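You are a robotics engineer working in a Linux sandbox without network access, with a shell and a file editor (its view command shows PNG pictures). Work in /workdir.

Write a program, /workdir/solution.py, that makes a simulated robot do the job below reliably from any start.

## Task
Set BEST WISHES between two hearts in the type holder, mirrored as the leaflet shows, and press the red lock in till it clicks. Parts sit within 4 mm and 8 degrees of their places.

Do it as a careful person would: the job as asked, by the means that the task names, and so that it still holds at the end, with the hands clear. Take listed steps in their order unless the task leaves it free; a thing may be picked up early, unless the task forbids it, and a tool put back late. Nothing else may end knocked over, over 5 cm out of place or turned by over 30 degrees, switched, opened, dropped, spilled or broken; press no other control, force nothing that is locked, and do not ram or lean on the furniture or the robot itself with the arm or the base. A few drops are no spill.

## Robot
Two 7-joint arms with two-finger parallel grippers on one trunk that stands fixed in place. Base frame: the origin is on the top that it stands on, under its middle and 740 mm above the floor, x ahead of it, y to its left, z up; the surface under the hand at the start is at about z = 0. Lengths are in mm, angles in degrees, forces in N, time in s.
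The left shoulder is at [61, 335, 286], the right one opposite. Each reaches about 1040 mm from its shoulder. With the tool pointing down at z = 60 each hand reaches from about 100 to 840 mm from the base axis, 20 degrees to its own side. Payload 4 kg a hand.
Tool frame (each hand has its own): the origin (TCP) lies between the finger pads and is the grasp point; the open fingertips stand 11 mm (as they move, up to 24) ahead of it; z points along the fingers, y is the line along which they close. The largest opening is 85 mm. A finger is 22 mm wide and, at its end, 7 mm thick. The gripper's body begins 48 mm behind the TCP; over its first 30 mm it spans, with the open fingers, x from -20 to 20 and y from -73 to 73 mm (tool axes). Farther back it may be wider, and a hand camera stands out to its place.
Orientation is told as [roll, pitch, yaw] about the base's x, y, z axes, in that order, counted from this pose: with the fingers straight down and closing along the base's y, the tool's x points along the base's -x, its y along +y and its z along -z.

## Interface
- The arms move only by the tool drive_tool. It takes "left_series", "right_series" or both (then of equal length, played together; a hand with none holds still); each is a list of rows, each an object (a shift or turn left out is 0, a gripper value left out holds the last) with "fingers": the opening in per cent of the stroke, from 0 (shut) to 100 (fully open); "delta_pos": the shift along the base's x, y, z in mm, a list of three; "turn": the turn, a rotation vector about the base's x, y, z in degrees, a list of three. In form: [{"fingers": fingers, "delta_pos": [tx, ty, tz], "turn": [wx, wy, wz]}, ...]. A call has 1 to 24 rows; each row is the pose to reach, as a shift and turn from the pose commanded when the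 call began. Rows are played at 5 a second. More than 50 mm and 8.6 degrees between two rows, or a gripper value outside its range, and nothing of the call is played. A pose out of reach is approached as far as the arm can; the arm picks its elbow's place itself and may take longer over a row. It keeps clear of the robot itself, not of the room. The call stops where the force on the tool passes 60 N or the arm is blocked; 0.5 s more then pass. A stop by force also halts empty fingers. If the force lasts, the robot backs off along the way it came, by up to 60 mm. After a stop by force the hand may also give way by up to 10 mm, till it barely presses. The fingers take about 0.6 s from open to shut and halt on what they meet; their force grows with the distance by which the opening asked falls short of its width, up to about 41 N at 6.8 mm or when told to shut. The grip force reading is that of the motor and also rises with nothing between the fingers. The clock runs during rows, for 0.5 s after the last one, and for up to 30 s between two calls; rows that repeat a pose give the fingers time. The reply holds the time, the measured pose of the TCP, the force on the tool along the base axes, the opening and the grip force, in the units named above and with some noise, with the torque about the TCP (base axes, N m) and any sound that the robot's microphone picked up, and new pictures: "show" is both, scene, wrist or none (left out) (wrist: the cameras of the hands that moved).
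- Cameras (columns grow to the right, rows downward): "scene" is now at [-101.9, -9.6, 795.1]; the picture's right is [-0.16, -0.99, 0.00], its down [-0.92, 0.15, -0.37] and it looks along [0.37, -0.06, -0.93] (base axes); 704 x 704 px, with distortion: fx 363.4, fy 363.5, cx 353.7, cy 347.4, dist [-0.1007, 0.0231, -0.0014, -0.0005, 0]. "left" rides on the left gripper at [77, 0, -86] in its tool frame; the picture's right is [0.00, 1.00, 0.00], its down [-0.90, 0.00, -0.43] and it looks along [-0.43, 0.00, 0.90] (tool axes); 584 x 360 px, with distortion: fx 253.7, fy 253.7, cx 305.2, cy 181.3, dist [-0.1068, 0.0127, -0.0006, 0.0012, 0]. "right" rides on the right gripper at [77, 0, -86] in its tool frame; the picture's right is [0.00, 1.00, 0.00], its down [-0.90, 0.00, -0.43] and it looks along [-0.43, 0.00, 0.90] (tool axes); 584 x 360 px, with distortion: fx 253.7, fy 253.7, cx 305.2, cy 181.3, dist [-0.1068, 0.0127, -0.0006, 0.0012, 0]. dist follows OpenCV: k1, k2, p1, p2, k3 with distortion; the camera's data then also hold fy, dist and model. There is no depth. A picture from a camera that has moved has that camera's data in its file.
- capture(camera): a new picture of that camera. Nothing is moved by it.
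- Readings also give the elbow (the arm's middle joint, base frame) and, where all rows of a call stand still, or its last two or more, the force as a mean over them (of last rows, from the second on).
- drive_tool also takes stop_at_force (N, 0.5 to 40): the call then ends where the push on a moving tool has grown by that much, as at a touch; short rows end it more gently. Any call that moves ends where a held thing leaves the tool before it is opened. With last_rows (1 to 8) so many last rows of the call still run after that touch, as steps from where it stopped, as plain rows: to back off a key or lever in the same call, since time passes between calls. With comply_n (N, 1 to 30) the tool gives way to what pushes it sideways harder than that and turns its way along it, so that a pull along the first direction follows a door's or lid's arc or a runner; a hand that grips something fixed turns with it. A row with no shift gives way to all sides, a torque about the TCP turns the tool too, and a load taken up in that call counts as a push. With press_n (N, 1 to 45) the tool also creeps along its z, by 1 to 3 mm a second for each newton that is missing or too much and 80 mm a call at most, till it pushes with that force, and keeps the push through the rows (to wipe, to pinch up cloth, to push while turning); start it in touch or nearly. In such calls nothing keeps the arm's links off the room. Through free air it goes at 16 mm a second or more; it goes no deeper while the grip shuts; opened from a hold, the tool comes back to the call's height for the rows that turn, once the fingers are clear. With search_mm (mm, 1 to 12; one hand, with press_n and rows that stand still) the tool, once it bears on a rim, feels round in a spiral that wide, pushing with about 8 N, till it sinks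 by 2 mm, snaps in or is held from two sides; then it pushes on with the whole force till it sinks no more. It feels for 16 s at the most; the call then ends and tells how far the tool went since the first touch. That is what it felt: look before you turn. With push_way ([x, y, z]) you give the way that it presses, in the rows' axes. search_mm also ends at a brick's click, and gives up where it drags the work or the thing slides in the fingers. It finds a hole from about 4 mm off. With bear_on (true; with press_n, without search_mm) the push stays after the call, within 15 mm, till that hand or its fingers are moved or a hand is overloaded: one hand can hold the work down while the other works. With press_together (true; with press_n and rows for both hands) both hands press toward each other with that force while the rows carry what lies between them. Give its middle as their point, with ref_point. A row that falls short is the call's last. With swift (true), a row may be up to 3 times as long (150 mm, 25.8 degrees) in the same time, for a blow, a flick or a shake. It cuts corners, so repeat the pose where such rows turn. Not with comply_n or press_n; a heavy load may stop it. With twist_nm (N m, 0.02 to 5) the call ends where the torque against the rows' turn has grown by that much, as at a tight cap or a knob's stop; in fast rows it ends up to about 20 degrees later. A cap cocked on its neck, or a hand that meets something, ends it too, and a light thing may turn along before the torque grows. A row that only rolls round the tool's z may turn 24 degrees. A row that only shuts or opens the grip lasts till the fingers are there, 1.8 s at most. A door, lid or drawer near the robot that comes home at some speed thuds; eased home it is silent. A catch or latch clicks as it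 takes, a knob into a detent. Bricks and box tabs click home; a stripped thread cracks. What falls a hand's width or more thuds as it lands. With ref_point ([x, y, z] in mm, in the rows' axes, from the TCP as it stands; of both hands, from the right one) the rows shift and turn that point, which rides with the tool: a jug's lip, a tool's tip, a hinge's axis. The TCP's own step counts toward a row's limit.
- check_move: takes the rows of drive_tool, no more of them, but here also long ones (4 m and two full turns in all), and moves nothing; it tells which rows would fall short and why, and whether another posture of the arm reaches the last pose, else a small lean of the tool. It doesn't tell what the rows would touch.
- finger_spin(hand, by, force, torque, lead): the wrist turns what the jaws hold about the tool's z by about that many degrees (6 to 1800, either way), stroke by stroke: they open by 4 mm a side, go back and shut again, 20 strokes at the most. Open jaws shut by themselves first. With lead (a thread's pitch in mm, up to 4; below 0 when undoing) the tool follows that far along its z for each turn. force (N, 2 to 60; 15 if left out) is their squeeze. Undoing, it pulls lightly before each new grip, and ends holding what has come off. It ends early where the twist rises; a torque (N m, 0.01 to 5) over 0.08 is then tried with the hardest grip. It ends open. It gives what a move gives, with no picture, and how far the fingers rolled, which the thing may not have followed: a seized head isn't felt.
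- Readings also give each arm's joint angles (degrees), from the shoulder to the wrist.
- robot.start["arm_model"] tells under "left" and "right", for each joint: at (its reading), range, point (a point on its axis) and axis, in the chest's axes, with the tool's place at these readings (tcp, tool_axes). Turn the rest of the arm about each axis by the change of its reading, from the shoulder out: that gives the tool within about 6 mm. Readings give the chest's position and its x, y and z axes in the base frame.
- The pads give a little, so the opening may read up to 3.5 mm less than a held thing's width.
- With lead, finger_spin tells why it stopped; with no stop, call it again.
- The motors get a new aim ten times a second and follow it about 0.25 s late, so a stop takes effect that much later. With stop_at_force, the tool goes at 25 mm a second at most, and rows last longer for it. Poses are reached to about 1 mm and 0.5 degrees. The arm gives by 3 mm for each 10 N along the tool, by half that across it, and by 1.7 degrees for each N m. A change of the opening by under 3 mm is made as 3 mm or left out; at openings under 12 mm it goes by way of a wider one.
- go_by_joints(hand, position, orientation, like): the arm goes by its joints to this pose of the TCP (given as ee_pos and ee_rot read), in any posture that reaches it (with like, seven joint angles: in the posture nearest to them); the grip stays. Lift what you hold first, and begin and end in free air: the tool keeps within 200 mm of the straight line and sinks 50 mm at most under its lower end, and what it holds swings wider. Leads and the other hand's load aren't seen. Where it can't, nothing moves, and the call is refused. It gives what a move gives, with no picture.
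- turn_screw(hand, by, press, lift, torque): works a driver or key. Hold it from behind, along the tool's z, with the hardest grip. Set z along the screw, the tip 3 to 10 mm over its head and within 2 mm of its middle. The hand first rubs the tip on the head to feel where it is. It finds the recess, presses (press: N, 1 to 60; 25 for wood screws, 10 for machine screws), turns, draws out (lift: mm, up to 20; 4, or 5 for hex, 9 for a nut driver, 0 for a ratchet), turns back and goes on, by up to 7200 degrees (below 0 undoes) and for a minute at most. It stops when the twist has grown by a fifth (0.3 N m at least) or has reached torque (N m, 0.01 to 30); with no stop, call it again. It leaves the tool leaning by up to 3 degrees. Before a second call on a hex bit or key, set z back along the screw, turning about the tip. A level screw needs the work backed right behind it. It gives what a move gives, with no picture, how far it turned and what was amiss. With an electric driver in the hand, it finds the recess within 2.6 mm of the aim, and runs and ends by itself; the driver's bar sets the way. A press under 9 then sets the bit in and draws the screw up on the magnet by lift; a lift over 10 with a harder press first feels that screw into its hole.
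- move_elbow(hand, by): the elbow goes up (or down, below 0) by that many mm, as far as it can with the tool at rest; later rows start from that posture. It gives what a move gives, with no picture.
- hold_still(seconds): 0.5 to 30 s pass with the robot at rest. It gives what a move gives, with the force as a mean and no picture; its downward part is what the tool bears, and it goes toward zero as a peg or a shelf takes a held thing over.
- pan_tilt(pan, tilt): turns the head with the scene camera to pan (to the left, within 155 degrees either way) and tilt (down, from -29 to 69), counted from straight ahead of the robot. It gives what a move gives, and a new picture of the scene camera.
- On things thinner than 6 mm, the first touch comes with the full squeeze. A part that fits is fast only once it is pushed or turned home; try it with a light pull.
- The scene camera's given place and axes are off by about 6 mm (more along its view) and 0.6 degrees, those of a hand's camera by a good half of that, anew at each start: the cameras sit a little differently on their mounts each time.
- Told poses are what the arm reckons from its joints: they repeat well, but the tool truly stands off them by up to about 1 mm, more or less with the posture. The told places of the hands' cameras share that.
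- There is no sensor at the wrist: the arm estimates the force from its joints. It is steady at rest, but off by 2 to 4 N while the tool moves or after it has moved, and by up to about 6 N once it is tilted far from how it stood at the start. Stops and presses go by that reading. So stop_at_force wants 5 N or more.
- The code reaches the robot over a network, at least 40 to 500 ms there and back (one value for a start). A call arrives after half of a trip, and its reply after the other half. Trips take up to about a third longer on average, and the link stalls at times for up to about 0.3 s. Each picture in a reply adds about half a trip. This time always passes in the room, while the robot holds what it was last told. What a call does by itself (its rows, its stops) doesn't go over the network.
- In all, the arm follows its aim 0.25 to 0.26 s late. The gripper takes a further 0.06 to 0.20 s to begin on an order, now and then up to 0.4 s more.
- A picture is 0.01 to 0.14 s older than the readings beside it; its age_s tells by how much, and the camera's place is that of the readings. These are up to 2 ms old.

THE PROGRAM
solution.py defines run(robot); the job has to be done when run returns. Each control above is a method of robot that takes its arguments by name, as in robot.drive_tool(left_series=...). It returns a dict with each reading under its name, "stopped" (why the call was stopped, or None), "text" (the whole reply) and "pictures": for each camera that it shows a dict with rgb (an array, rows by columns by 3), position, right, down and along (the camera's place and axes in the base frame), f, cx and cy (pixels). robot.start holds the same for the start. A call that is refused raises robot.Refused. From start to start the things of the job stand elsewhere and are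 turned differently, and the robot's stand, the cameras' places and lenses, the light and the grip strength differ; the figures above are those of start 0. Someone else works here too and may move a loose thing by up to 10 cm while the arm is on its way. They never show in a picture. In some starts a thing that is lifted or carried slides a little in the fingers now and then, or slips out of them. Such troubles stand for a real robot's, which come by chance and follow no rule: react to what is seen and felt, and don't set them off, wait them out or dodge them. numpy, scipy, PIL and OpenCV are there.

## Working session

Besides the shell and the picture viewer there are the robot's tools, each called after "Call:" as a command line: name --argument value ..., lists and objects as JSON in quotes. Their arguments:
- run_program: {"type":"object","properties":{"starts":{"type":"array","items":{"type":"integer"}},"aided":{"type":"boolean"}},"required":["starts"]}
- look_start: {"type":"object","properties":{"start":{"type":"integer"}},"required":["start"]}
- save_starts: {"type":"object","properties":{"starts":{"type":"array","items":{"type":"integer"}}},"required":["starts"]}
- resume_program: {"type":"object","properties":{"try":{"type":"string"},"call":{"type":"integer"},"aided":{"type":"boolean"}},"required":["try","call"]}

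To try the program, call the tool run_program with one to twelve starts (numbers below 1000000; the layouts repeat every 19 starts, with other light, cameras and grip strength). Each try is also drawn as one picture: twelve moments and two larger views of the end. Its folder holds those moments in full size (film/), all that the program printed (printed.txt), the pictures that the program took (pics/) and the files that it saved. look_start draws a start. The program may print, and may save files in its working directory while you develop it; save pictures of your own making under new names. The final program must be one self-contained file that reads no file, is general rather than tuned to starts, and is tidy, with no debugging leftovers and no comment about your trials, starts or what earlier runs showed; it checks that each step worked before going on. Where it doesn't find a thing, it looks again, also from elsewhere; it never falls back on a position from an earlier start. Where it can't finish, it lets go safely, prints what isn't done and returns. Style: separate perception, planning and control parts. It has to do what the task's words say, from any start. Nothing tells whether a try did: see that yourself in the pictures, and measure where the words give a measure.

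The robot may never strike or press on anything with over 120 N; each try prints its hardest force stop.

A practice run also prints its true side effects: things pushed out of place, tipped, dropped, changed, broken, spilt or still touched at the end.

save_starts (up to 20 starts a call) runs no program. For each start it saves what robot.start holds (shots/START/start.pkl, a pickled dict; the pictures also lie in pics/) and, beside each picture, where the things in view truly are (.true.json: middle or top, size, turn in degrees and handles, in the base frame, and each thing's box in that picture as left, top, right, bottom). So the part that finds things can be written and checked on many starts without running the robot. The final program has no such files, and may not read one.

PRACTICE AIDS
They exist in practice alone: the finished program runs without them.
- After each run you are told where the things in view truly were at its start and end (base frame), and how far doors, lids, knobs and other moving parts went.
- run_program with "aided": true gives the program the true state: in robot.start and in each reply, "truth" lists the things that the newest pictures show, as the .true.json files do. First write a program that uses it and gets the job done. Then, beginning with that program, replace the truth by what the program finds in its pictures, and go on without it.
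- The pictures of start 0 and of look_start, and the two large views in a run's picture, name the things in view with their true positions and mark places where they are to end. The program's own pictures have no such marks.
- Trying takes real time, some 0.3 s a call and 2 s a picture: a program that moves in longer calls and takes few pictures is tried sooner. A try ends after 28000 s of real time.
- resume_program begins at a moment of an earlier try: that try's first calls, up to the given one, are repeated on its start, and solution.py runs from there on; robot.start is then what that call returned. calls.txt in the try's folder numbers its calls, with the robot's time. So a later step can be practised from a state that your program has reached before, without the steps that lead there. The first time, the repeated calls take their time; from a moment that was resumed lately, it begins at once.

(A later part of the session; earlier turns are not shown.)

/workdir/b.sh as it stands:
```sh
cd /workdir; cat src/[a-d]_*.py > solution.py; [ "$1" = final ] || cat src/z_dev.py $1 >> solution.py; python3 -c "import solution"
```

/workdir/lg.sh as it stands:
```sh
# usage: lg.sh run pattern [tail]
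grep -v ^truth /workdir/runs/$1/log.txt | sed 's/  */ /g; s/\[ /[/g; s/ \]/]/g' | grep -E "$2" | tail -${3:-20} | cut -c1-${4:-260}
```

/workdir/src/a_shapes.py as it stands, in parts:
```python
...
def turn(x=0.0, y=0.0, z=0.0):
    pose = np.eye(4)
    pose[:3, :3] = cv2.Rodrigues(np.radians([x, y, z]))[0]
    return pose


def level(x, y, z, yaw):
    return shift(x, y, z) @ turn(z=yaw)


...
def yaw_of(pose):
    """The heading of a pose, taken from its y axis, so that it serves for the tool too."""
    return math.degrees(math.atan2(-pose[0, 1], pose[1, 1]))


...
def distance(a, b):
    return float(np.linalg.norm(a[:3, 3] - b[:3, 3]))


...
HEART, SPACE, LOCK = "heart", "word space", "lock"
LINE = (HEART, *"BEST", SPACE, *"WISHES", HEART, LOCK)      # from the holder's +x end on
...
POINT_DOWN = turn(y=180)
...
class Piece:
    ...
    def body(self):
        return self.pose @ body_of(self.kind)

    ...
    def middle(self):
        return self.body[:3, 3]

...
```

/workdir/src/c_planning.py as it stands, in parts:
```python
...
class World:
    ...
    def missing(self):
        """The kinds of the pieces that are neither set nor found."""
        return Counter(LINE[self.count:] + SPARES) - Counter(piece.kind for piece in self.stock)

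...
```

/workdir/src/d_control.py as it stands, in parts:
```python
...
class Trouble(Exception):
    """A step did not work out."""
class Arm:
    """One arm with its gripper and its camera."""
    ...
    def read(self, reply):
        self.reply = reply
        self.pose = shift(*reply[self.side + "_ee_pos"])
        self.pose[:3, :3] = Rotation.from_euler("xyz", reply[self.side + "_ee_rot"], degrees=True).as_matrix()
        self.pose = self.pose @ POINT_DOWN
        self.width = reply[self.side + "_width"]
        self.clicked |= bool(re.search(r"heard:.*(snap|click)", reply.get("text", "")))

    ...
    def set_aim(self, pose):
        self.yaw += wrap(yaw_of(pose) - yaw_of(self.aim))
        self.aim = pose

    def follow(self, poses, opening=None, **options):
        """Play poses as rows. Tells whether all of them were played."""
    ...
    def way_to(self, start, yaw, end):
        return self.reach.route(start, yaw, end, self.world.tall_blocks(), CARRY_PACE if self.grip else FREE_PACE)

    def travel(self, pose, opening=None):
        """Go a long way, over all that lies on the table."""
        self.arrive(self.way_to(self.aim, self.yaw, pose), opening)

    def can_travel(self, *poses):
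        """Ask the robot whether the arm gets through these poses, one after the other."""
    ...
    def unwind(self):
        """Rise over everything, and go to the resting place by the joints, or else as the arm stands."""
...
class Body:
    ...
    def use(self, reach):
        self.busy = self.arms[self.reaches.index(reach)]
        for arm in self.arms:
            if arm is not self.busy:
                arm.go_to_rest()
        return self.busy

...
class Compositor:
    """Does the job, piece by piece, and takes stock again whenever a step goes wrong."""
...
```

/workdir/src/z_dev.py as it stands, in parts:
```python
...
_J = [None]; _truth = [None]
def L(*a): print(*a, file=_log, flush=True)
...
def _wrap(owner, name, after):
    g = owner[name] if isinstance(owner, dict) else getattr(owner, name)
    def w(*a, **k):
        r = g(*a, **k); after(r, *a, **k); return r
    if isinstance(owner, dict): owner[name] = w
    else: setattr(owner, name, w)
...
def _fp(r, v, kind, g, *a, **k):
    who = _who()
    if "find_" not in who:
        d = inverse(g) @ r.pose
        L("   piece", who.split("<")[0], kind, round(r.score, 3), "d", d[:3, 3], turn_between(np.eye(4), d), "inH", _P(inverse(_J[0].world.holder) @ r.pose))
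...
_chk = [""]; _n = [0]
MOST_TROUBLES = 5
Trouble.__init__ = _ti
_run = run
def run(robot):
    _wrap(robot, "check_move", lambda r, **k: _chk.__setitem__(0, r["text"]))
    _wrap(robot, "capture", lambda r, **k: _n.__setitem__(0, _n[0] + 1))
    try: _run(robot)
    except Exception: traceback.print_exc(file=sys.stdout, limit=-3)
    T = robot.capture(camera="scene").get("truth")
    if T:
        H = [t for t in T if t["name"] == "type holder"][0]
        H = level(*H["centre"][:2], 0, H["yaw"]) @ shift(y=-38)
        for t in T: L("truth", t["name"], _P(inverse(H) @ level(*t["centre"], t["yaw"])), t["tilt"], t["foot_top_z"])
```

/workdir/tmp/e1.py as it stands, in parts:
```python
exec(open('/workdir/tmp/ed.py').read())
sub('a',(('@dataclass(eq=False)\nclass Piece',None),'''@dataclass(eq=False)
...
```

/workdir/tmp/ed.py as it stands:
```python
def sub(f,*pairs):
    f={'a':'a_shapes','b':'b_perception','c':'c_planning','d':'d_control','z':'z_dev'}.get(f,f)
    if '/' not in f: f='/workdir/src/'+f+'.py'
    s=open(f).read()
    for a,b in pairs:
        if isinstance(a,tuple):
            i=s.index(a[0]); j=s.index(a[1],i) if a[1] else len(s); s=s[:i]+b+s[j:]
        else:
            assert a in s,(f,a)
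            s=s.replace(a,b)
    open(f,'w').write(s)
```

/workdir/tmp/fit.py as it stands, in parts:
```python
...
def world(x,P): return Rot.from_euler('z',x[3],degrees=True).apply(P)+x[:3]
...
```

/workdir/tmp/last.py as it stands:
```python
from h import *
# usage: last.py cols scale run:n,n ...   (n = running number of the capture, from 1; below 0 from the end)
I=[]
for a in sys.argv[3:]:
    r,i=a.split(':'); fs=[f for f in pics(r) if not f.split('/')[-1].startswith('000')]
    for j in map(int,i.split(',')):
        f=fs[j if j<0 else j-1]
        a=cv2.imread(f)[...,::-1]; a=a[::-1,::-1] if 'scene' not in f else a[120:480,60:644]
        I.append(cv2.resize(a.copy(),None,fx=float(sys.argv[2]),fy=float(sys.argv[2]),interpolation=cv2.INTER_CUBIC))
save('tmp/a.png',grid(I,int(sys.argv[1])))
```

```bash
cd /workdir && cat > tmp/e2.py <<'E'
exec(open('/workdir/tmp/ed.py').read())
sub('z',('MOST_TROUBLES = 5\n','''T_LIMIT = 4000
def _D(p): return p and (p.kind, p.middle.round(1).tolist(), "zaxis", p.pose[:3, 2].round(2).tolist(), round(yaw_of(p.pose)), round(float(p.score), 2), p.read)
def _near(pt):
    T = _J[0].body.busy.reply.get("truth") or []
    return [(t["name"], t["centre"], t["tilt"], t["yaw"]) for t in T if math.dist(t["centre"][:2], pt[:2]) < 30]
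_wrap(globals(), "find_fallen", lambda r, v, kinds, near, *a: L("   FALLEN", len(v), list(kinds), near.round(), "->", _D(r), _near(near)))
_wrap(globals(), "odd_spots", lambda r, *a: L("   odd", np.round(r).astype(int)[..., :2].tolist()[:12] if r else r))
_wrap(Compositor, "take_stock", lambda r, j: L("STOCK", j.world.count, "missing", dict(j.world.missing())))
def _att(r, j, step):
    L("STEP done", step.__name__, j.world.count)
    if j.body.busy.reply["time"] > T_LIMIT: raise TimeoutError
_wrap(Compositor, "attempt", _att)
_wrap(Arm, "put_down", lambda r, arm, tool: print(f"(put {math.degrees(math.acos(-tool[2,2]*.99999)):.0f})", end=" "))
'''),
('if "find_" not in who:','if "find_" not in who and "in_both" not in who and not ("stands_in" in who and r.score > .9 and distance(r.pose, g) < 1.2 and "insert" not in who):'),
('    except Exception: traceback','    except TimeoutError: print("time limit")\n    except Exception: traceback'),
('    T = robot.capture(camera="scene").get("truth")','    print("t", round(_J[0].body.busy.reply["time"]))\n    T = robot.capture(camera="scene").get("truth")'))
E
python3 tmp/e2.py; cat > tmp/x_force.py <<'E'

# ---- dev: open the fingers on the way now and then, to practise the recovery
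T_LIMIT = 1000; P_DROP = 0.8
_rng = [None]; _dropped = set()
_travel = Arm.travel
def _tr(arm, pose, opening=None):
    if _rng[0] is None: _rng[0] = np.random.default_rng(int(abs(arm.robot.start['pictures']['scene']['position'][0]) * 1000))
    n = arm.world.count
    if arm.grip and sys._getframe(1).f_code.co_name == "insert" and n not in _dropped:
        _dropped.add(n)
        if _rng[0].random() < P_DROP or LINE[n] in (SPACE, LOCK):
            way = arm.way_to(arm.aim, arm.yaw, pose); k = int(_rng[0].integers(1, len(way) - 1))
            way = (way + [pose] * 5)
            if k > 18: arm.follow(way[:k - 8]); way = way[k - 8:]; k = 8
            rows = arm.rows(way[:k + 3])
            for r in rows[k:]: r["fingers"] = 36
            try: arm.read(arm.robot.drive_tool(**{arm.side + "_series": rows}))
            except arm.robot.Refused: return _travel(arm, pose, opening)
            for p in way[:k + 3]: arm.set_aim(p)
            arm.grip = None
            raise Trouble("forced")
    _travel(arm, pose, opening)
Arm.travel = _tr
E
sh b.sh tmp/x_force.py; python3 tmp/t3.py 0 1 2 3 4 5 6 7 8 9 10 11 12 13 14 15 16 17 18
```

```text
0 245 R37 R52 R43 R45 R37 R61 R38 [L 14 [ 220. -340.]] R61 R46 R45 R35 R38 R49 0.3
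1 264 R52 R48 R60 R42 R54 R56 R37 R68 R58 R54 R44 R46 R35 R66 0.2
2 179 R41 L57 L63 L46 L54 L59 L47 L92 L57 L51 L50 L51 L52 R71 0.2
3 248 L55 R65 R54 R63 R61 [R 14 [180. 360.]] L42 R65 L56 L60 L44 L51 R51 R63 0.3
4 279 L71 R52 R84 R48 [L 14 [ 360. -280.]] R58 R51 R88 L78 [L 14 [ 180. -260.]] R56 L81 R44 R92 0.6
5 182 L77 R48 R74 R42 R70 R56 R37 R83 R58 L85 R44 L86 R36 R80 0.2
6 132 L54 L62 R94 L60 L62 L62 L51 [L 14 [ 400. -340.]] L59 L58 L56 L57 L58 [R 0 [ 400. -280.]] 0.5
7 136 L55 R54 R66 R47 R60 [R 0 [340. 300.]] R43 R74 R77 R61 R50 R59 R40 R71 0.3
8 304 L44 L64 L57 L53 L50 L64 L54 L62 L62 L46 L55 L40 L51 R54 0.2
9 126 L45 R85 R53 R83 L52 R82 L61 R48 L44 L51 R77 [R 14 [160. 220.]] R75 R48 0.3
10 325 R57 R65 R59 R57 R61 L68 R59 R65 L68 R66 R72 R65 R51 R70 0.2
11 125 R53 [R 0 [340. 220.]] R44 L57 R50 [R 0 [340. 220.]] L49 R36 [R 0 [160.  20.]] R71 L90 R99 L93 R52 0.6
12 209 R57 R50 R67 R46 R60 R55 R50 R76 R64 L84 R53 L86 R43 R73 0.2
13 185 R65 R51 R73 R44 R67 R59 L36 R80 R63 R70 R47 R62 R38 R77 0.2
14 240 L93 R56 R94 R49 L96 R71 R46 R82 L59 [L 14 [ 160. -240.]] R51 L98 R42 R75 0.3
15 247 R44 [R 14 [440. 300.]] R52 R63 R46 [L 14 [440. 360.]] L47 R58 L61 R44 L50 R40 R54 R58 0.6
16 180 R44 L67 R52 L41 R45 L90 L36 R57 L46 R44 L37 R37 L55 R58 0.2
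17 86 L35 [R 15 [400. 340.]] L48 R83 L41 [R 14 [400. 340.]] L77 R50 L66 L43 R77 L48 R75 R51 0.4
18 154 L51 L61 L94 L50 L59 L63 L51 [L 14 [ 380. -300.]] L60 L61 L52 L52 L47 R81 0.3
```

Call:
run_program --starts '[0,2,5,8]' --aided true

```text
start 0: the program ran to its end; ended at 1198 s after 505 calls; force stops 0; side effects: none; picture: runs/013_start0/film.png
truly, at the start (base frame, mm): type holder middle [409.0, -50.0, 11.0], turned -90.0 degrees; heart type middle [417.0, -284.0, 18.0], turned -115.0 degrees; letter b type middle [200.0, 265.0, 18.0], turned -110.0 degrees; letter e type middle [368.0, -376.0, 18.0], turned -118.0 degrees; letter s type middle [186.0, 214.0, 18.0], turned -101.0 degrees; letter t type middle [393.0, -330.0, 18.0], turned -120.0 degrees; word space middle [214.0, 315.0, 16.0], turned -103.0 degrees; letter w type middle [230.0, 148.0, 18.0], turned -110.0 degrees; letter i type middle [291.0, -394.0, 18.0], turned -118.0 degrees; letter s type middle [272.0, 298.0, 18.0], turned -101.0 degrees; letter h type middle [340.0, -302.0, 18.0], turned -120.0 degrees; letter e type middle [244.0, 198.0, 18.0], turned -103.0 degrees; letter s type middle [364.0, -256.0, 18.0], turned -122.0 degrees; heart type middle [172.0, 164.0, 18.0], turned -106.0 degrees; spring lock middle [344.0, -422.0, 22.0], turned -118.0 degrees; leaflet middle [666.0, 19.0, 133.0], turned -92.0 degrees
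truly, at the end (base frame, mm): type holder middle [409.0, -50.0, 11.0], turned -90.0 degrees; heart type middle [372.0, -146.0, 24.0], turned -90.0 degrees; letter b type middle [501.0, -180.0, 12.0], turned -150.0 degrees; letter e type middle [368.0, -376.0, 18.0], turned -118.0 degrees; letter s type middle [179.0, 60.0, 12.0], turned -120.0 degrees; letter t type middle [393.0, -330.0, 18.0], turned -120.0 degrees; word space middle [214.0, 315.0, 16.0], turned -103.0 degrees; letter w type middle [230.0, 148.0, 18.0], turned -110.0 degrees; letter i type middle [291.0, -394.0, 18.0], turned -118.0 degrees; letter s type middle [272.0, 298.0, 18.0], turned -101.0 degrees; letter h type middle [340.0, -302.0, 18.0], turned -120.0 degrees; letter e type middle [244.0, 198.0, 18.0], turned -103.0 degrees; letter s type middle [364.0, -256.0, 18.0], turned -122.0 degrees; heart type middle [239.0, 66.0, 12.0], turned -96.0 degrees; spring lock middle [344.0, -422.0, 22.0], turned -118.0 degrees; letter o type middle [315.0, -348.0, 18.0], turned -120.0 degrees
[0 t=284] Looking again: forced
[1 t=526] Looking again: forced
(put 0) (put 63) Not done: setting B, E, S, T, word space, W, I, S, H, E, S, heart, lock; pressing the lock home; checking the finished line.
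time limit
t 1197

start 2: the program ran to its end; ended at 1105 s after 491 calls; force stops 0; side effects: none; picture: runs/013_start2/film.png
truly, at the start (base frame, mm): type holder middle [277.0, 31.0, 11.0], turned -123.0 degrees; heart type middle [319.0, -199.0, 18.0], turned -87.0 degrees; letter b type middle [368.0, 354.0, 18.0], turned -87.0 degrees; letter e type middle [320.0, -303.0, 18.0], turned -90.0 degrees; letter s type middle [374.0, 302.0, 18.0], turned -78.0 degrees; letter t type middle [320.0, -251.0, 18.0], turned -92.0 degrees; word space middle [361.0, 406.0, 16.0], turned -80.0 degrees; letter w type middle [439.0, 258.0, 18.0], turned -87.0 degrees; letter i type middle [260.0, -356.0, 18.0], turned -90.0 degrees; letter s type middle [421.0, 413.0, 18.0], turned -78.0 degrees; letter h type middle [260.0, -252.0, 18.0], turned -92.0 degrees; letter e type middle [433.0, 309.0, 18.0], turned -80.0 degrees; letter s type middle [259.0, -200.0, 18.0], turned -94.0 degrees; heart type middle [380.0, 251.0, 18.0], turned -83.0 degrees; spring lock middle [320.0, -355.0, 22.0], turned -90.0 degrees; leaflet middle [591.0, -53.0, 133.0], turned -96.0 degrees
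truly, at the end (base frame, mm): type holder middle [277.0, 31.0, 11.0], turned -123.0 degrees; heart type middle [319.0, -199.0, 18.0], turned -87.0 degrees; letter b type middle [220.0, 300.0, 11.0], turned -90.0 degrees; letter e type middle [320.0, -303.0, 18.0], turned -90.0 degrees; letter s type middle [375.0, 303.0, 18.0], turned -77.0 degrees; letter t type middle [320.0, -251.0, 18.0], turned -92.0 degrees; word space middle [361.0, 406.0, 16.0], turned -80.0 degrees; letter w type middle [439.0, 258.0, 18.0], turned -87.0 degrees; letter i type middle [260.0, -356.0, 18.0], turned -90.0 degrees; letter s type middle [421.0, 413.0, 18.0], turned -78.0 degrees; letter h type middle [260.0, -252.0, 18.0], turned -92.0 degrees; letter e type middle [433.0, 309.0, 18.0], turned -80.0 degrees; letter s type middle [259.0, -200.0, 18.0], turned -94.0 degrees; heart type middle [194.0, -29.0, 24.0], turned -123.0 degrees; spring lock middle [320.0, -355.0, 22.0], turned -90.0 degrees; letter a type middle [427.0, 361.0, 18.0], turned -78.0 degrees
[0 t=156] Looking again: forced
[1 t=272] Looking again: forced
(put 15) (put 0) (put 0) (put 0) (put 0) Not done: setting B, E, S, T, word space, W, I, S, H, E, S, heart, lock; pressing the lock home; putting a spare letter back; checking the finished line.
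time limit
t 1105

start 5: the program ran to its end; ended at 1019 s after 455 calls; force stops 0; side effects: none; picture: runs/013_start5/film.png
truly, at the start (base frame, mm): type holder middle [363.0, -79.0, 11.0], turned 178.0 degrees; heart type middle [295.0, -244.0, 18.0], turned -58.0 degrees; letter b type middle [331.0, 189.0, 18.0], turned -110.0 degrees; letter e type middle [345.0, -335.0, 18.0], turned -61.0 degrees; letter s type middle [317.0, 139.0, 18.0], turned -101.0 degrees; letter t type middle [320.0, -290.0, 18.0], turned -63.0 degrees; word space middle [345.0, 239.0, 16.0], turned -103.0 degrees; letter w type middle [360.0, 72.0, 18.0], turned -110.0 degrees; letter i type middle [318.0, -410.0, 18.0], turned -61.0 degrees; letter s type middle [402.0, 222.0, 18.0], turned -101.0 degrees; letter h type middle [267.0, -319.0, 18.0], turned -63.0 degrees; letter e type middle [374.0, 122.0, 18.0], turned -103.0 degrees; letter s type middle [242.0, -273.0, 18.0], turned -65.0 degrees; heart type middle [302.0, 88.0, 18.0], turned -106.0 degrees; spring lock middle [370.0, -381.0, 22.0], turned -61.0 degrees; letter a type middle [388.0, 172.0, 18.0], turned -101.0 degrees
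truly, at the end (base frame, mm): type holder middle [363.0, -80.0, 11.0], turned 178.0 degrees; heart type middle [268.0, -39.0, 24.0], turned 178.0 degrees; letter b type middle [285.0, -39.0, 24.0], turned 178.0 degrees; letter e type middle [315.0, -153.0, 12.0], turned -128.0 degrees; letter s type middle [317.0, 139.0, 18.0], turned -101.0 degrees; letter t type middle [330.0, -40.0, 24.0], turned 178.0 degrees; word space middle [345.0, 239.0, 16.0], turned -103.0 degrees; letter w type middle [360.0, 72.0, 18.0], turned -110.0 degrees; letter i type middle [318.0, -410.0, 18.0], turned -61.0 degrees; letter s type middle [311.0, -40.0, 24.0], turned 178.0 degrees; letter h type middle [267.0, -319.0, 18.0], turned -63.0 degrees; letter e type middle [298.0, -39.0, 24.0], turned 178.0 degrees; letter s type middle [246.0, -258.0, 18.0], turned -76.0 degrees; heart type middle [302.0, 88.0, 18.0], turned -106.0 degrees; spring lock middle [370.0, -381.0, 22.0], turned -61.0 degrees; letter o type middle [292.0, -364.0, 18.0], turned -63.0 degrees
[1 t=203] Looking again: forced
(put 0) [2 t=502] Looking again: forced
[3 t=683] Looking again: forced
[4 t=859] Looking again: forced
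[5 t=1012] Looking again: the T is not seen in its place
Not done: setting word space, W, I, S, H, E, S, heart, lock; pressing the lock home; checking the finished line.
time limit
t 1018

start 8: the program ran to its end; ended at 1057 s after 481 calls; force stops 0; side effects: none; picture: runs/013_start8/film.png
truly, at the start (base frame, mm): type holder middle [272.0, 73.0, 11.0], turned -25.0 degrees; heart type middle [342.0, -155.0, 18.0], turned -86.0 degrees; letter b type middle [441.0, 379.0, 18.0], turned -95.0 degrees; letter e type middle [343.0, -259.0, 18.0], turned -89.0 degrees; letter s type middle [440.0, 327.0, 18.0], turned -86.0 degrees; letter t type middle [342.0, -207.0, 18.0], turned -91.0 degrees; word space middle [442.0, 431.0, 16.0], turned -88.0 degrees; letter w type middle [499.0, 274.0, 18.0], turned -95.0 degrees; letter i type middle [283.0, -312.0, 18.0], turned -89.0 degrees; letter s type middle [502.0, 430.0, 18.0], turned -86.0 degrees; letter h type middle [282.0, -208.0, 18.0], turned -91.0 degrees; letter e type middle [500.0, 326.0, 18.0], turned -88.0 degrees; letter s type middle [282.0, -156.0, 18.0], turned -93.0 degrees; heart type middle [439.0, 275.0, 18.0], turned -91.0 degrees; spring lock middle [343.0, -311.0, 22.0], turned -89.0 degrees; letter a type middle [501.0, 378.0, 18.0], turned -86.0 degrees
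truly, at the end (base frame, mm): type holder middle [272.0, 73.0, 11.0], turned -25.0 degrees; heart type middle [342.0, -2.0, 24.0], turned -25.0 degrees; letter b type middle [327.0, 5.0, 24.0], turned -26.0 degrees; letter e type middle [334.0, -145.0, 12.0], turned -13.0 degrees; letter s type middle [304.0, 16.0, 24.0], turned -25.0 degrees; letter t type middle [284.0, -21.0, 8.0], turned -5.0 degrees; word space middle [442.0, 431.0, 16.0], turned -88.0 degrees; letter w type middle [499.0, 274.0, 18.0], turned -95.0 degrees; letter i type middle [283.0, -312.0, 18.0], turned -89.0 degrees; letter s type middle [495.0, 417.0, 18.0], turned -80.0 degrees; letter h type middle [282.0, -208.0, 18.0], turned -91.0 degrees; letter e type middle [315.0, 10.0, 24.0], turned -25.0 degrees; letter s type middle [317.0, -176.0, 18.0], turned -95.0 degrees; heart type middle [426.0, 266.0, 16.0], turned -68.0 degrees; spring lock middle [343.0, -311.0, 22.0], turned -89.0 degrees; letter a type middle [501.0, 378.0, 18.0], turned -86.0 degrees
[0 t=151] Looking again: forced
[1 t=333] Looking again: forced
[2 t=489] Looking again: forced
[3 t=660] Looking again: forced
[4 t=831] Looking again: forced
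Not done: setting T, word space, W, I, S, H, E, S, heart, lock; pressing the lock home; checking the finished line.
time limit
t 1056
```

```bash
cd /workdir && for s in 0 2; do echo == $s; sh lg.sh 013_start$s 'TROUBLE|FALLEN|STOCK|odd|CANNOT|put_down' 60 250; done
```

```text
== 0
 odd [[230, 149]]
 odd [[229, 148], [184, 214]]
 FALLEN 5 ['S', 'W', 'lock'] [184. 214. 15.] -> ('S', [186.2, 215.0, 17.1], 'zaxis', [0.0, 0.0, 1.0], 80, 0.95, True) [('letter s type', [186.0, 214.0, 18.0], 0, -101.0)]
 odd [[229, 148]]
 FALLEN 5 ['W', 'lock'] [229. 148. 15.] -> ('W', [229.6, 148.6, 17.1], 'zaxis', [0.0, 0.0, 1.0], -110, 0.95, True) [('letter w type', [230.0, 148.0, 18.0], 0, -110.0)]
 odd []
 odd [[340, -427]]
 FALLEN 5 ['lock'] [340. -427. 15.] -> ('lock', [344.3, -421.6, 22.0], 'zaxis', [0.0, 0.0, 1.0], 152, 0.98, True) [('spring lock', [344.0, -422.0, 22.0], 0, -118.0)]
STOCK 0 missing {}
TROUBLE 0 forced
 odd [[229, 149], [239, 67]]
 FALLEN 5 ['heart', 'W', 'lock'] [239. 67. 15.] -> ('heart', [238.3, 66.2, 11.1], 'zaxis', [0.0, 0.0, 1.0], -97, 0.99, True) [('heart type', [239.0, 66.0, 12.0], 0, -96.0)]
 odd [[229, 149]]
 FALLEN 5 ['W', 'lock'] [229. 149. 15.] -> ('W', [229.8, 148.1, 17.1], 'zaxis', [0.0, 0.0, 1.0], -111, 0.97, True) [('letter w type', [230.0, 148.0, 18.0], 0, -110.0)]
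 odd []
 odd []
 odd [[341, -424], [314, -877]]
 FALLEN 5 ['lock'] [341. -424. 15.] -> ('lock', [344.2, -422.4, 22.0], 'zaxis', [0.0, 0.0, 1.0], 63, 0.98, True) [('spring lock', [344.0, -422.0, 22.0], 0, -118.0)]
STOCK 0 missing {}
TROUBLE 1 forced
 odd [[309, -26], [242, 61]]
 FALLEN 5 ['B', 'S', 'heart'] [309. -26. 15.] -> ('S', [305.5, -23.7, 6.5], 'zaxis', [-0.97, -0.23, 0.0], 13, 0.9, False) [('letter b type', [306.0, -23.0, 7.0], 90, -105.0)]
 odd [[242, 61]]
 odd [[184, 215], [239, 70]]
 FALLEN 5 ['B', 'heart'] [184. 215. 15.] -> ('B', [186.2, 214.3, 17.1], 'zaxis', [0.0, 0.0, 1.0], -100, 0.92, False) [('letter s type', [186.0, 214.0, 18.0], 0, -101.0)]
 odd [[239, 70]]
 odd [[239, 67]]
 FALLEN 5 ['heart'] [239. 67. 15.] -> ('heart', [238.2, 66.3, 11.1], 'zaxis', [0.0, 0.0, 1.0], -96, 0.99, True) [('heart type', [239.0, 66.0, 12.0], 0, -96.0)]
STOCK 1 missing {}
 724.3 r feel_to<put_down<try_to_shift 15 [179.5 59.9 32.2 -119.8] err [-0.35 0.16 0.3] F [0.1 -0.2 -0.9] w 20.8 j [56 41 -24 113 29 32 -40] {'stop_at_force': 9} 
 726.9 r put_down<try_to_shift<make_handy 8 [179.3 59.8 26. -119.8] err [-0.55 0.06 3.1] F [-0.4 0.4 -0.3] w 20.8 j [57 42 -23 113 30 31 -40] {'stop_at_force': 6} ["stopped in row 8 (right hand): the force on the tool changed by as much as was asked;
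 728.8 r set_jaws<release<put_down 4 [179.4 59.8 25.9 -119.8] err [0.1 0. -0.1] F [-0.2 0.6 -0.8] w 29.6 j [57 42 -23 113 30 31 -40] 
 odd [[224, 143], [303, -19], [241, 66], [178, 61]]
 FALLEN 5 ['B', 'S', 'W', 'heart'] [178. 61. 15.] -> ('S', [179.3, 61.2, 11.1], 'zaxis', [0.0, 0.0, 1.0], -118, 0.96, True) [('letter s type', [179.0, 60.0, 12.0], 0, -120.0)]
 odd [[224, 143], [303, -19], [241, 66]]
 FALLEN 5 ['B', 'W', 'heart'] [241. 66. 15.] -> ('heart', [238.3, 66.8, 11.1], 'zaxis', [0.0, 0.0, 1.0], -97, 0.99, True) [('heart type', [239.0, 66.0, 12.0], 0, -96.0)]
 odd [[224, 143], [303, -19]]
 FALLEN 5 ['B', 'W'] [224. 143. 15.] -> ('W', [229.2, 148.5, 17.1], 'zaxis', [0.0, 0.0, 1.0], 161, 0.89, False) [('letter w type', [230.0, 148.0, 18.0], 0, -110.0)]
 odd [[303, -19]]
 FALLEN 5 ['B'] [303. -19. 15.] -> ('B', [305.6, -23.3, 7.0], 'zaxis', [-0.99, -0.14, 0.0], -172, 0.85, False) [('letter b type', [306.0, -23.0, 7.0], 90, -105.0)]
STOCK 1 missing {}
 986.1 l feel_to<put_down<try_to_shift 14 [481.9 -190.3 29. -150.28] err [0.17 0.25 0.27] F [-1.4 -2.7 1.6] w 20.8 j [92 92 68 42 -9 75 -101] {'stop_at_force': 9} 
 989.0 l put_down<try_to_shift<make_handy 8 [482.2 -190.6 23.7 -150.28] err [0.47 -0.05 3.97] F [-0.2 -2.7 1.1] w 20.8 j [91 92 68 41 -9 75 -101] {'stop_at_force': 6} ["stopped in row 8 (left hand): the force on the tool changed by as much as was ask
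 990.8 l set_jaws<release<put_down 4 [482.2 -190.5 23.6 -150.28] err [0. 0.1 -0.1] F [-0.3 -2.5 1.1] w 30.0 j [91 93 68 41 -9 75 -101] 
 odd [[500, -180]]
 FALLEN 5 ['B', 'S', 'heart', 'lock'] [500. -180. 15.] -> ('B', [501.0, -180.8, 11.1], 'zaxis', [0.0, 0.0, 1.0], -150, 0.96, True) [('letter b type', [501.0, -180.0, 12.0], 0, -150.0)]
 odd []
 odd [[341, -421]]
 FALLEN 5 ['S', 'heart', 'lock'] [341. -421. 15.] -> ('lock', [344.3, -422.8, 22.0], 'zaxis', [0.0, 0.0, 1.0], 61, 0.97, True) [('spring lock', [344.0, -422.0, 22.0], 0, -118.0)]
 odd []
 odd [[241, 66], [178, 61]]
 FALLEN 5 ['S', 'heart'] [178. 61. 15.] -> ('S', [179.1, 60.2, 11.1], 'zaxis', [0.0, 0.0, 1.0], 60, 0.95, True) [('letter s type', [179.0, 60.0, 12.0], 0, -120.0)]
 odd [[241, 66]]
 FALLEN 5 ['heart'] [241. 66. 15.] -> ('heart', [238.2, 66.0, 11.1], 'zaxis', [0.0, 0.0, 1.0], -97, 0.99, True) [('heart type', [239.0, 66.0, 12.0], 0, -96.0)]
STOCK 1 missing {}
== 2
STOCK 0 missing {}
TROUBLE 0 forced
 odd [[212, 0]]
 FALLEN 5 ['heart'] [212. -0. 15.] -> ('heart', [211.6, 0.4, 23.1], 'zaxis', [0.0, 0.0, 1.0], -122, 0.99, True) [('heart type', [212.0, 0.0, 24.0], 0, -123.0)]
STOCK 0 missing {}
TROUBLE 1 forced
 odd [[350, 291]]
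 FALLEN 5 ['B', 'lock'] [350. 291. 15.] -> ('B', [351.4, 290.0, 20.7], 'zaxis', [0.73, -0.03, 0.69], -94, 0.89, False) [('letter b type', [351.0, 290.0, 21.0], 47, -94.0), ('letter s type', [375.0, 303.0, 18.0], 0, -77.0)]
 odd []
 odd [[318, -354]]
 FALLEN 5 ['lock'] [318. -354. 15.] -> ('lock', [320.3, -354.9, 22.0], 'zaxis', [0.0, 0.0, 1.0], 1, 0.99, True) [('spring lock', [320.0, -355.0, 22.0], 0, -90.0)]
STOCK 1 missing {}
 402.2 r feel_to<put_down<try_to_shift 14 [277.2 234.6 37.5 -120.15] err [0.37 0.08 -0.39] F [-1.8 -0.7 0.3] w 14.0 j [48 56 -40 88 58 42 -54] {'stop_at_force': 9} 
 404.5 r put_down<try_to_shift<make_handy 8 [276.7 235. 31.2 -120.05] err [-0.13 0.48 2.31] F [-2.5 -2.6 4.4] w 14.0 j [48 56 -40 88 59 42 -54] {'stop_at_force': 6} 
 406.7 r set_jaws<release<put_down 4 [276.7 234.9 31.2 -120.15] err [-0.13 0.38 2.31] F [-2.3 -1.2 0.8] w 22.8 j [48 56 -40 88 59 42 -54] 
 odd [[280, 241]]
 FALLEN 5 ['B'] [280. 241. 15.] -> ('B', [279.6, 240.1, 10.5], 'zaxis', [-0.52, -0.86, -0.0], 5, 0.86, False) [('letter b type', [280.0, 241.0, 11.0], 90, 150.0)]
STOCK 1 missing {}
 531.5 r feel_to<put_down<try_to_shift 14 [279.6 300. 31.7 -30.2] err [-0.01 -0.22 0.1] F [-0.2 -0.4 0.2] w 14.0 j [58 70 -41 48 40 72 62] {'stop_at_force': 9} 
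 534.2 r put_down<try_to_shift<make_handy 8 [280.1 301. 25.7 -30.2] err [0.49 0.78 3.1] F [-0.8 -0.7 1.] w 14.0 j [58 71 -40 48 40 72 62] {'stop_at_force': 6} ["stopped in row 8 (right hand): the force on the tool changed by as much as was asked; the
 536.0 r set_jaws<release<put_down 4 [280. 301.1 25.6 -30.2] err [-0.1 0.1 -0.1] F [-0.9 -0.3 0.5] w 22.8 j [58 71 -40 48 40 72 62] 
 odd [[280, 301]]
 FALLEN 5 ['B'] [280. 301. 15.] -> ('B', [280.9, 300.5, 10.5], 'zaxis', [0.87, -0.49, -0.0], -142, 0.92, False) [('letter b type', [280.0, 301.0, 11.0], 90, -120.0)]
STOCK 1 missing {}
 641.5 r feel_to<put_down<try_to_shift 14 [219.9 299.6 31.3 -179.7] err [0.28 -0.4 -0.4] F [-1.1 -1.1 1.] w 14.0 j [75 62 -2 56 2 62 -76] {'stop_at_force': 9} 
 644.1 r put_down<try_to_shift<make_handy 8 [219.9 300.3 25.8 -179.7] err [0.28 0.3 3.1] F [-1. -0.7 2.1] w 14.0 j [75 62 -2 56 2 62 -76] {'stop_at_force': 6} ["stopped in row 8 (right hand): the force on the tool changed by as much as was asked; the
 645.9 r set_jaws<release<put_down 4 [219.9 300.3 25.8 -179.7] err [0. 0. 0.] F [-1.1 -0.9 1.8] w 22.8 j [75 62 -2 56 2 62 -76] 
 odd [[219, 300]]
 FALLEN 5 ['B', 'lock'] [219. 300. 15.] -> ('B', [220.0, 300.5, 10.5], 'zaxis', [1.0, 0.04, -0.0], -6, 0.85, False) [('letter b type', [219.0, 300.0, 11.0], 90, -90.0)]
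 odd []
 odd [[317, -356]]
 FALLEN 5 ['lock'] [317. -356. 15.] -> ('lock', [319.7, -354.6, 22.0], 'zaxis', [0.0, 0.0, 1.0], 2, 0.99, True) [('spring lock', [320.0, -355.0, 22.0], 0, -90.0)]
STOCK 1 missing {}
 CANNOT right try_to_shift<make_handy<set_next [(array([220., 300., 26., -178.]), 0.57), (array([160., 300., 26., 180.]), 0.54)] right hand would fall short: row 14 (row 14: the arm would meet the robot's body; short by 10.0 mm and 0.0 degrees; no cl
 818.5 r feel_to<put_down<try_to_shift 15 [220.2 239.8 32.1 -30.1] err [0.29 -0.25 0.] F [-0.3 -0.1 1.3] w 14.0 j [60 58 -29 72 30 57 56] {'stop_at_force': 9} 
 821.2 r put_down<try_to_shift<make_handy 8 [220.3 240.1 26.2 -30.1] err [0.39 0.05 3.1] F [-0.7 -0.3 2.6] w 14.0 j [60 59 -29 72 30 56 56] {'stop_at_force': 6} ["stopped in row 8 (right hand): the force on the tool changed by as much as was asked; t
 823.0 r set_jaws<release<put_down 4 [220.3 240.1 26.1 -30.1] err [0. 0. -0.1] F [-0.6 -0.3 2.3] w 22.8 j [60 59 -29 72 30 56 56] 
 odd [[219, 241]]
 FALLEN 5 ['B'] [219. 241. 15.] -> ('B', [220.2, 240.4, 10.5], 'zaxis', [0.86, -0.5, -0.0], -122, 0.88, False) [('letter b type', [220.0, 241.0, 11.0], 90, -120.0)]
STOCK 1 missing {}
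 940.9 r feel_to<put_down<try_to_shift 14 [220. 300.4 32.1 179.9] err [0.14 0.4 0.1] F [-0.9 -1.9 0.1] w 14.0 j [74 62 -4 56 4 62 -78] {'stop_at_force': 9} 
 943.3 r put_down<try_to_shift<make_handy 8 [220.2 300. 26.1 179.9] err [0.34 0. 3.1] F [-1.3 -2.7 5.2] w 14.0 j [74 62 -4 56 4 62 -78] {'stop_at_force': 6} 
 945.5 r set_jaws<release<put_down 4 [220.2 300. 26.1 179.9] err [0.34 0. 3.1] F [-1. -0.9 0.5] w 22.8 j [74 62 -4 56 4 62 -78] 
 odd [[220, 300]]
 FALLEN 5 ['B', 'lock'] [220. 300. 15.] -> ('B', [220.4, 300.3, 10.5], 'zaxis', [1.0, 0.01, -0.0], 155, 0.85, False) [('letter b type', [220.0, 300.0, 11.0], 90, -90.0)]
 odd []
 odd [[317, -356]]
 FALLEN 5 ['lock'] [317. -356. 15.] -> ('lock', [319.8, -354.3, 22.0], 'zaxis', [0.0, 0.0, 1.0], 91, 0.99, True) [('spring lock', [320.0, -355.0, 22.0], 0, -90.0)]
STOCK 1 missing {}
```

```bash
cd /workdir && sh lg.sh 013_start0 'look.*two_views|found' 100 330 | head -9;  sh lg.sh 013_start0 'travel<look_from' 200 130 | sed -n 9,14p; python3 tmp/last.py 2 1 013_start0:10,11,12,13,14,15
```

```text
 look right look_from<two_views<survey_holder 10
 look right look_from<two_views<survey_holder 11
 look left look_from<two_views<survey_case 12
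 look left look_from<two_views<survey_case 13
 found [('heart', [172.0, 165.0, 6.0, -106.0], 0.989), ('word space', [214.0, 313.0, 6.0, 77.0], 0.977), ('A', [258.0, 248.0, 6.0, -101.0], 0.97), ('W', [229.0, 148.0, 6.0, -109.0], 0.967), ('S', [272.0, 298.0, 6.0, 80.0], 0.951), ('E', [244.0, 198.0, 6.0, -102.0], 0.947), ('S', [186.0, 214.0, 6.0, 80.0], 0.929), ('B', [200.0, 2
 look right look_from<two_views<survey_case 14
 look right look_from<two_views<survey_case 15
 found [('heart', [417.0, -285.0, 6.0, -115.0], 0.988), ('O', [315.0, -349.0, 6.0, 66.0], 0.984), ('T', [393.0, -331.0, 6.0, -121.0], 0.977), ('lock', [344.0, -422.0, 6.0, 62.0], 0.974), ('H', [340.0, -303.0, 6.0, 60.0], 0.964), ('E', [368.0, -377.0, 6.0, -118.0], 0.954), ('I', [291.0, -395.0, 6.0, 62.0], 0.944), ('S', [364.0, -
 found [('S', [186.0, 215.0, 6.0, 80.0], 0.95)]
```

View /workdir/tmp/a.png

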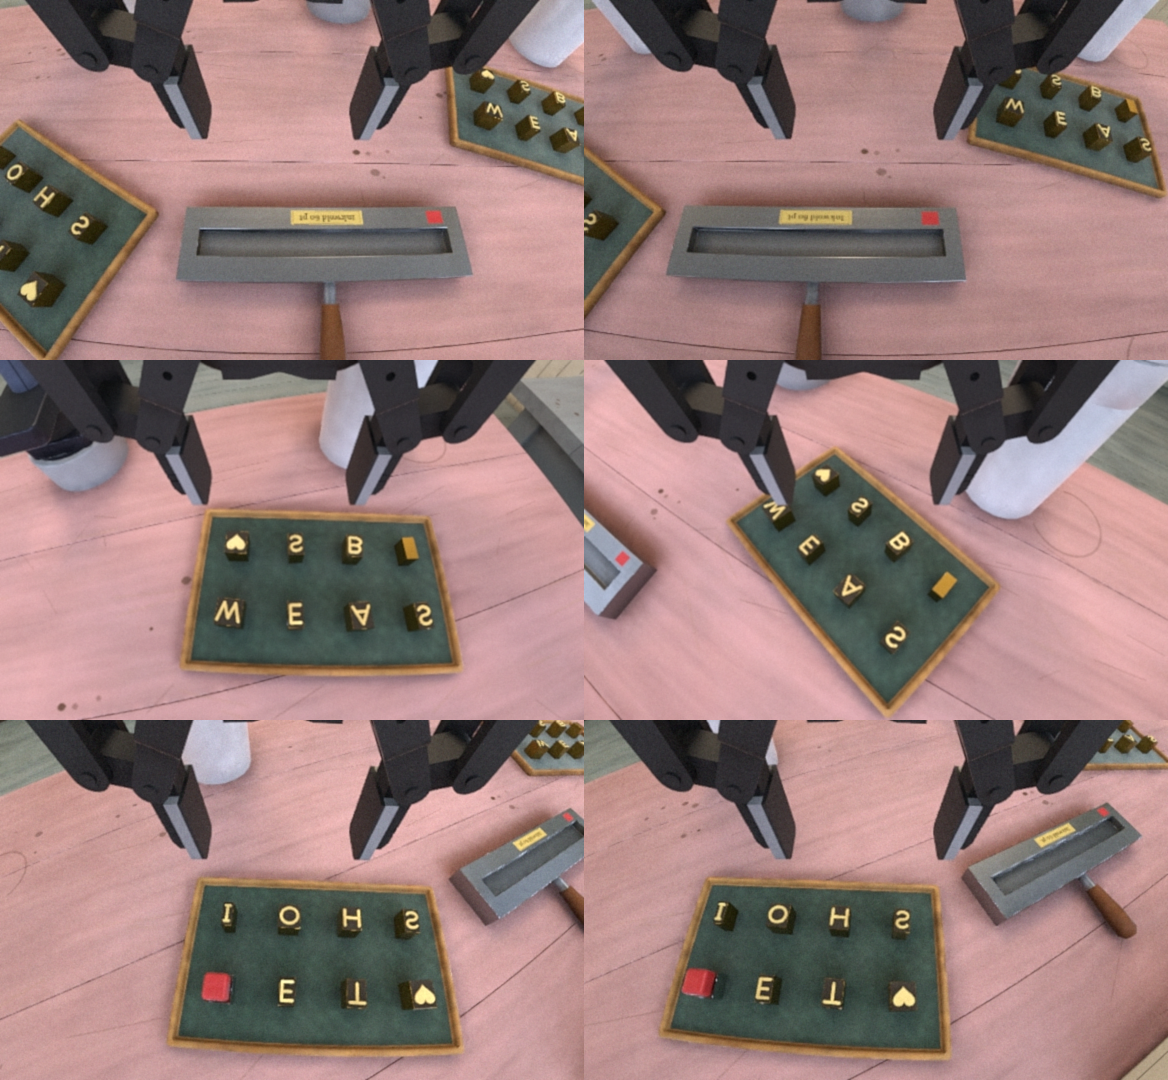

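```bash
cd /workdir && python3 - <<'E'
import pickle
d=pickle.load(open('shots/0/start.pkl','rb'))
for s in ('left','right'):
    print({k:v for k,v in d['arm_model'][s].items() if k in('at','range')})
E
cat > tmp/x_sing.py <<'E'

def run(robot):
    _wrap(robot, "check_move", lambda r, **k: _chk.__setitem__(0, r["text"]))
    job=Compositor(robot); body=job.body
    for a in body.arms: a.unwind()
    for arm in body.arms[1:]:
        body.use(arm.reach); sg=arm.reach.sign
        for dist,off in ((450,0),(520,0),(620,0),(720,0),(520,25),(520,-25),(450,50),(450,-50),(600,50),(600,-50),(350,80),(350,-80)):
            az=sg*8; p=arm.reach.shoulder[:2]+dist*np.array([math.cos(math.radians(az)),math.sin(math.radians(az))])
            T=lambda pitch: level(*p,80,180+az+off)@turn(y=pitch)@POINT_DOWN
            out=[]
            try:
                arm.travel(T(-27),20)
                for pitch in (63,0):
                    ok=arm.can_travel(T(pitch)); t=arm.reply['time']
                    if not ok: out+=['NO',_chk[0][25:130]]; break
                    arm.travel(T(pitch)); out+=[np.round(arm.reply[arm.side+'_joint angles']).astype(int).tolist(),round(arm.reply['time']-t,1),arm.reply[arm.side+'_contact_force']]
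            except Trouble as t: out+=[t]
            print(arm.side[0],dist,off,*out)
            if arm.reply[arm.side+'_joint angles'][5]<20 or abs(arm.reply[arm.side+'_joint angles'][4])>60: arm.unwind()
E
sh b.sh tmp/x_sing.py
```

```text
{'at': [7.24, 21.94, -30.86, 87.09, 11.54, 74.17, 140.62], 'range': [[-175.0, 175.0], [-126.0, 126.0], [-175.0, 175.0], [2.0, 145.0], [-175.0, 175.0], [-117.0, 117.0], [-175.0, 175.0]]}
{'at': [-37.52, 31.16, -76.5, 82.51, 30.24, 89.51, 142.89], 'range': [[-175.0, 175.0], [-126.0, 126.0], [-175.0, 175.0], [2.0, 145.0], [-175.0, 175.0], [-117.0, 117.0], [-175.0, 175.0]]}
```

Call:
run_program --starts '[0]' --aided true

```text
start 0: the program ran to its end; ended at 140 s after 54 calls; force stops 0; side effects: none; picture: runs/014_start0/film.png
truly, at the start (base frame, mm): type holder middle [409.0, -50.0, 11.0], turned -90.0 degrees; heart type middle [417.0, -284.0, 18.0], turned -115.0 degrees; letter b type middle [200.0, 265.0, 18.0], turned -110.0 degrees; letter e type middle [368.0, -376.0, 18.0], turned -118.0 degrees; letter s type middle [186.0, 214.0, 18.0], turned -101.0 degrees; letter t type middle [393.0, -330.0, 18.0], turned -120.0 degrees; word space middle [214.0, 315.0, 16.0], turned -103.0 degrees; letter w type middle [230.0, 148.0, 18.0], turned -110.0 degrees; letter i type middle [291.0, -394.0, 18.0], turned -118.0 degrees; letter s type middle [272.0, 298.0, 18.0], turned -101.0 degrees; letter h type middle [340.0, -302.0, 18.0], turned -120.0 degrees; letter e type middle [244.0, 198.0, 18.0], turned -103.0 degrees; letter s type middle [364.0, -256.0, 18.0], turned -122.0 degrees; heart type middle [172.0, 164.0, 18.0], turned -106.0 degrees; spring lock middle [344.0, -422.0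, 22.0], turned -118.0 degrees; leaflet middle [666.0, 19.0, 133.0], turned -92.0 degrees
truly, at the end (base frame, mm): type holder middle [409.0, -50.0, 11.0], turned -90.0 degrees; heart type middle [417.0, -284.0, 18.0], turned -115.0 degrees; letter b type middle [200.0, 265.0, 18.0], turned -110.0 degrees; letter e type middle [368.0, -376.0, 18.0], turned -118.0 degrees; letter s type middle [186.0, 214.0, 18.0], turned -101.0 degrees; letter t type middle [393.0, -330.0, 18.0], turned -120.0 degrees; word space middle [214.0, 315.0, 16.0], turned -103.0 degrees; letter w type middle [230.0, 148.0, 18.0], turned -110.0 degrees; letter i type middle [291.0, -394.0, 18.0], turned -118.0 degrees; letter s type middle [272.0, 298.0, 18.0], turned -101.0 degrees; letter h type middle [340.0, -302.0, 18.0], turned -120.0 degrees; letter e type middle [244.0, 198.0, 18.0], turned -103.0 degrees; letter s type middle [364.0, -256.0, 18.0], turned -122.0 degrees; heart type middle [172.0, 164.0, 18.0], turned -106.0 degrees; spring lock middle [344.0, -422.0, 22.0], turned -118.0 degrees; type case middle [354.0, -339.0, 6.0], turned -118.0 degrees
r 450 0 NO rt: row 17 (row 17: joint 4 at its end (1 is at the shoulder); short by 55.0 mm and 0.0 degrees; no clear
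r 520 0 [-17, 58, -11, 143, -2, -83, 10] 5.4 [0.7, -0.7, -0.5] [-1, 43, 12, 89, -10, 50, 9] 4.4 [0.3, 0.7, -0.7]
[0 t=28] r 620 0 the right hand did not get where it was sent
[0 t=30] r 720 0 the right hand did not get where it was sent
r 520 25 [-70, 75, -55, 133, 13, -40, 66] 5.0 [3.0, 1.3, -0.8] [-4, 42, 7, 89, -6, 49, 30] 4.0 [0.3, 0.6, -0.9]
r 520 -25 [42, 60, 36, 135, -32, -48, -35] 5.1 [-0.5, -0.3, -0.9] [1, 43, 14, 89, -13, 50, -14] 3.9 [1.8, -0.4, 1.0]
r 450 50 [-86, 80, -63, 124, -1, 5, 101] 4.9 [2.8, -0.9, -1.1] [-10, 36, -3, 104, 4, 41, 47] 3.9 [0.3, 0.7, -0.3]
r 450 -50 [73, 78, 66, 127, -21, 6, -76] 4.9 [-0.2, -1.0, 0.0] [6, 37, 21, 104, -19, 43, -32] 3.9 [2.2, 0.7, 1.4]
r 600 50 [-69, 79, -61, 99, -14, 15, 104] 4.9 [2.1, -0.6, 0.4] [-9, 52, -2, 69, 2, 60, 48] 3.8 [1.0, 1.1, -1.2]
r 600 -50 [56, 79, 67, 102, -6, 14, -84] 4.9 [-0.6, 0.5, -0.4] [0, 52, 17, 69, -16, 61, -40] 3.9 [0.3, 1.4, -1.2]
r 350 80 [-84, 72, -53, 113, -6, 44, 121] 4.9 [2.0, -0.3, 0.5] [-20, 28, -16, 122, 15, 31, 65] 4.0 [1.0, 1.3, 0.2]
r 350 -80 [72, 74, 61, 115, -2, 44, -111] 5.0 [-1.6, -0.4, -0.5] [11, 28, 26, 124, -23, 33, -56] 3.9 [0.9, 0.9, 0.6]
```

```bash
cd /workdir && sh lg.sh 014_start0 '.' 100 400 | sed -n 4,12p; python3 - <<'E'
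import cv2,numpy as np
I=[cv2.resize(cv2.imread(f'shots/{i}/pics/000_scene.png'),(300,300),interpolation=cv2.INTER_AREA)[:240] for i in range(19)]; I.append(I[0]*0)
cv2.imwrite('tmp/a.png',np.vstack([np.hstack(I[i:i+5]) for i in range(0,20,5)]))
E
```

```text
 16.5 r arrive<travel<run 5 [573.9 -402.8 80.3 172.15] err [-0.94 -0.43 0.3] F [-0.2 0.5 -0.7] w 20.0 j [-5 62 8 52 -6 93 4] 
 21.9 r arrive<travel<run 19 [574.9 -402.4 80.2 172.16] err [0.06 -0.03 0.2] F [0.7 -0.7 -0.5] w 20.0 j [-17 58 -11 143 -2 -83 10] 
 26.3 r arrive<travel<run 14 [574.6 -402.5 80.2 172.1] err [-0.24 -0.13 0.2] F [0.3 0.7 -0.7] w 20.0 j [-1 43 12 89 -10 50 9] 
 28.4 r arrive<travel<run 7 [657.9 -414.7 80.9 171.94] err [-15.97 1.59 0.9] F [0.2 1.5 -1.3] w 20.0 j [-7 78 9 14 -8 112 1] ['right hand out of reach, approached as far as the arm can: row 4 (row 4: the arm is stretched; short by 5.0 mm and 1.0 degrees)']
TROUBLE 0 the right hand did not get where it was sent
 29.5 r arrive<travel<run 6 [663.1 -415.1 80.6 172.] err [-109.79 15.1 0.6] F [-0.4 1.6 0.1] w 20.0 j [-8 82 9 4 -9 117 0] ['right hand out of reach, approached as far as the arm can: row 1 (row 1: joint 4, 6 at its end (1 is at the shoulder); short by 14.0 mm and 0.0 degrees)']
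TROUBLE 0 the right hand did not get where it was sent
 31.8 r arrive<travel<run 7 [574.3 -402.7 80. -162.99] err [-0.54 -0.33 0.] F [0.5 1.3 0.9] w 20.0 j [0 61 9 55 2 90 22] 
 36.8 r arrive<travel<run 19 [574.3 -402.4 79.9 -162.93] err [-0.54 -0.03 -0.1] F [3. 1.3 -0.8] w 20.0 j [-70 75 -55 133 13 -40 66] 
```

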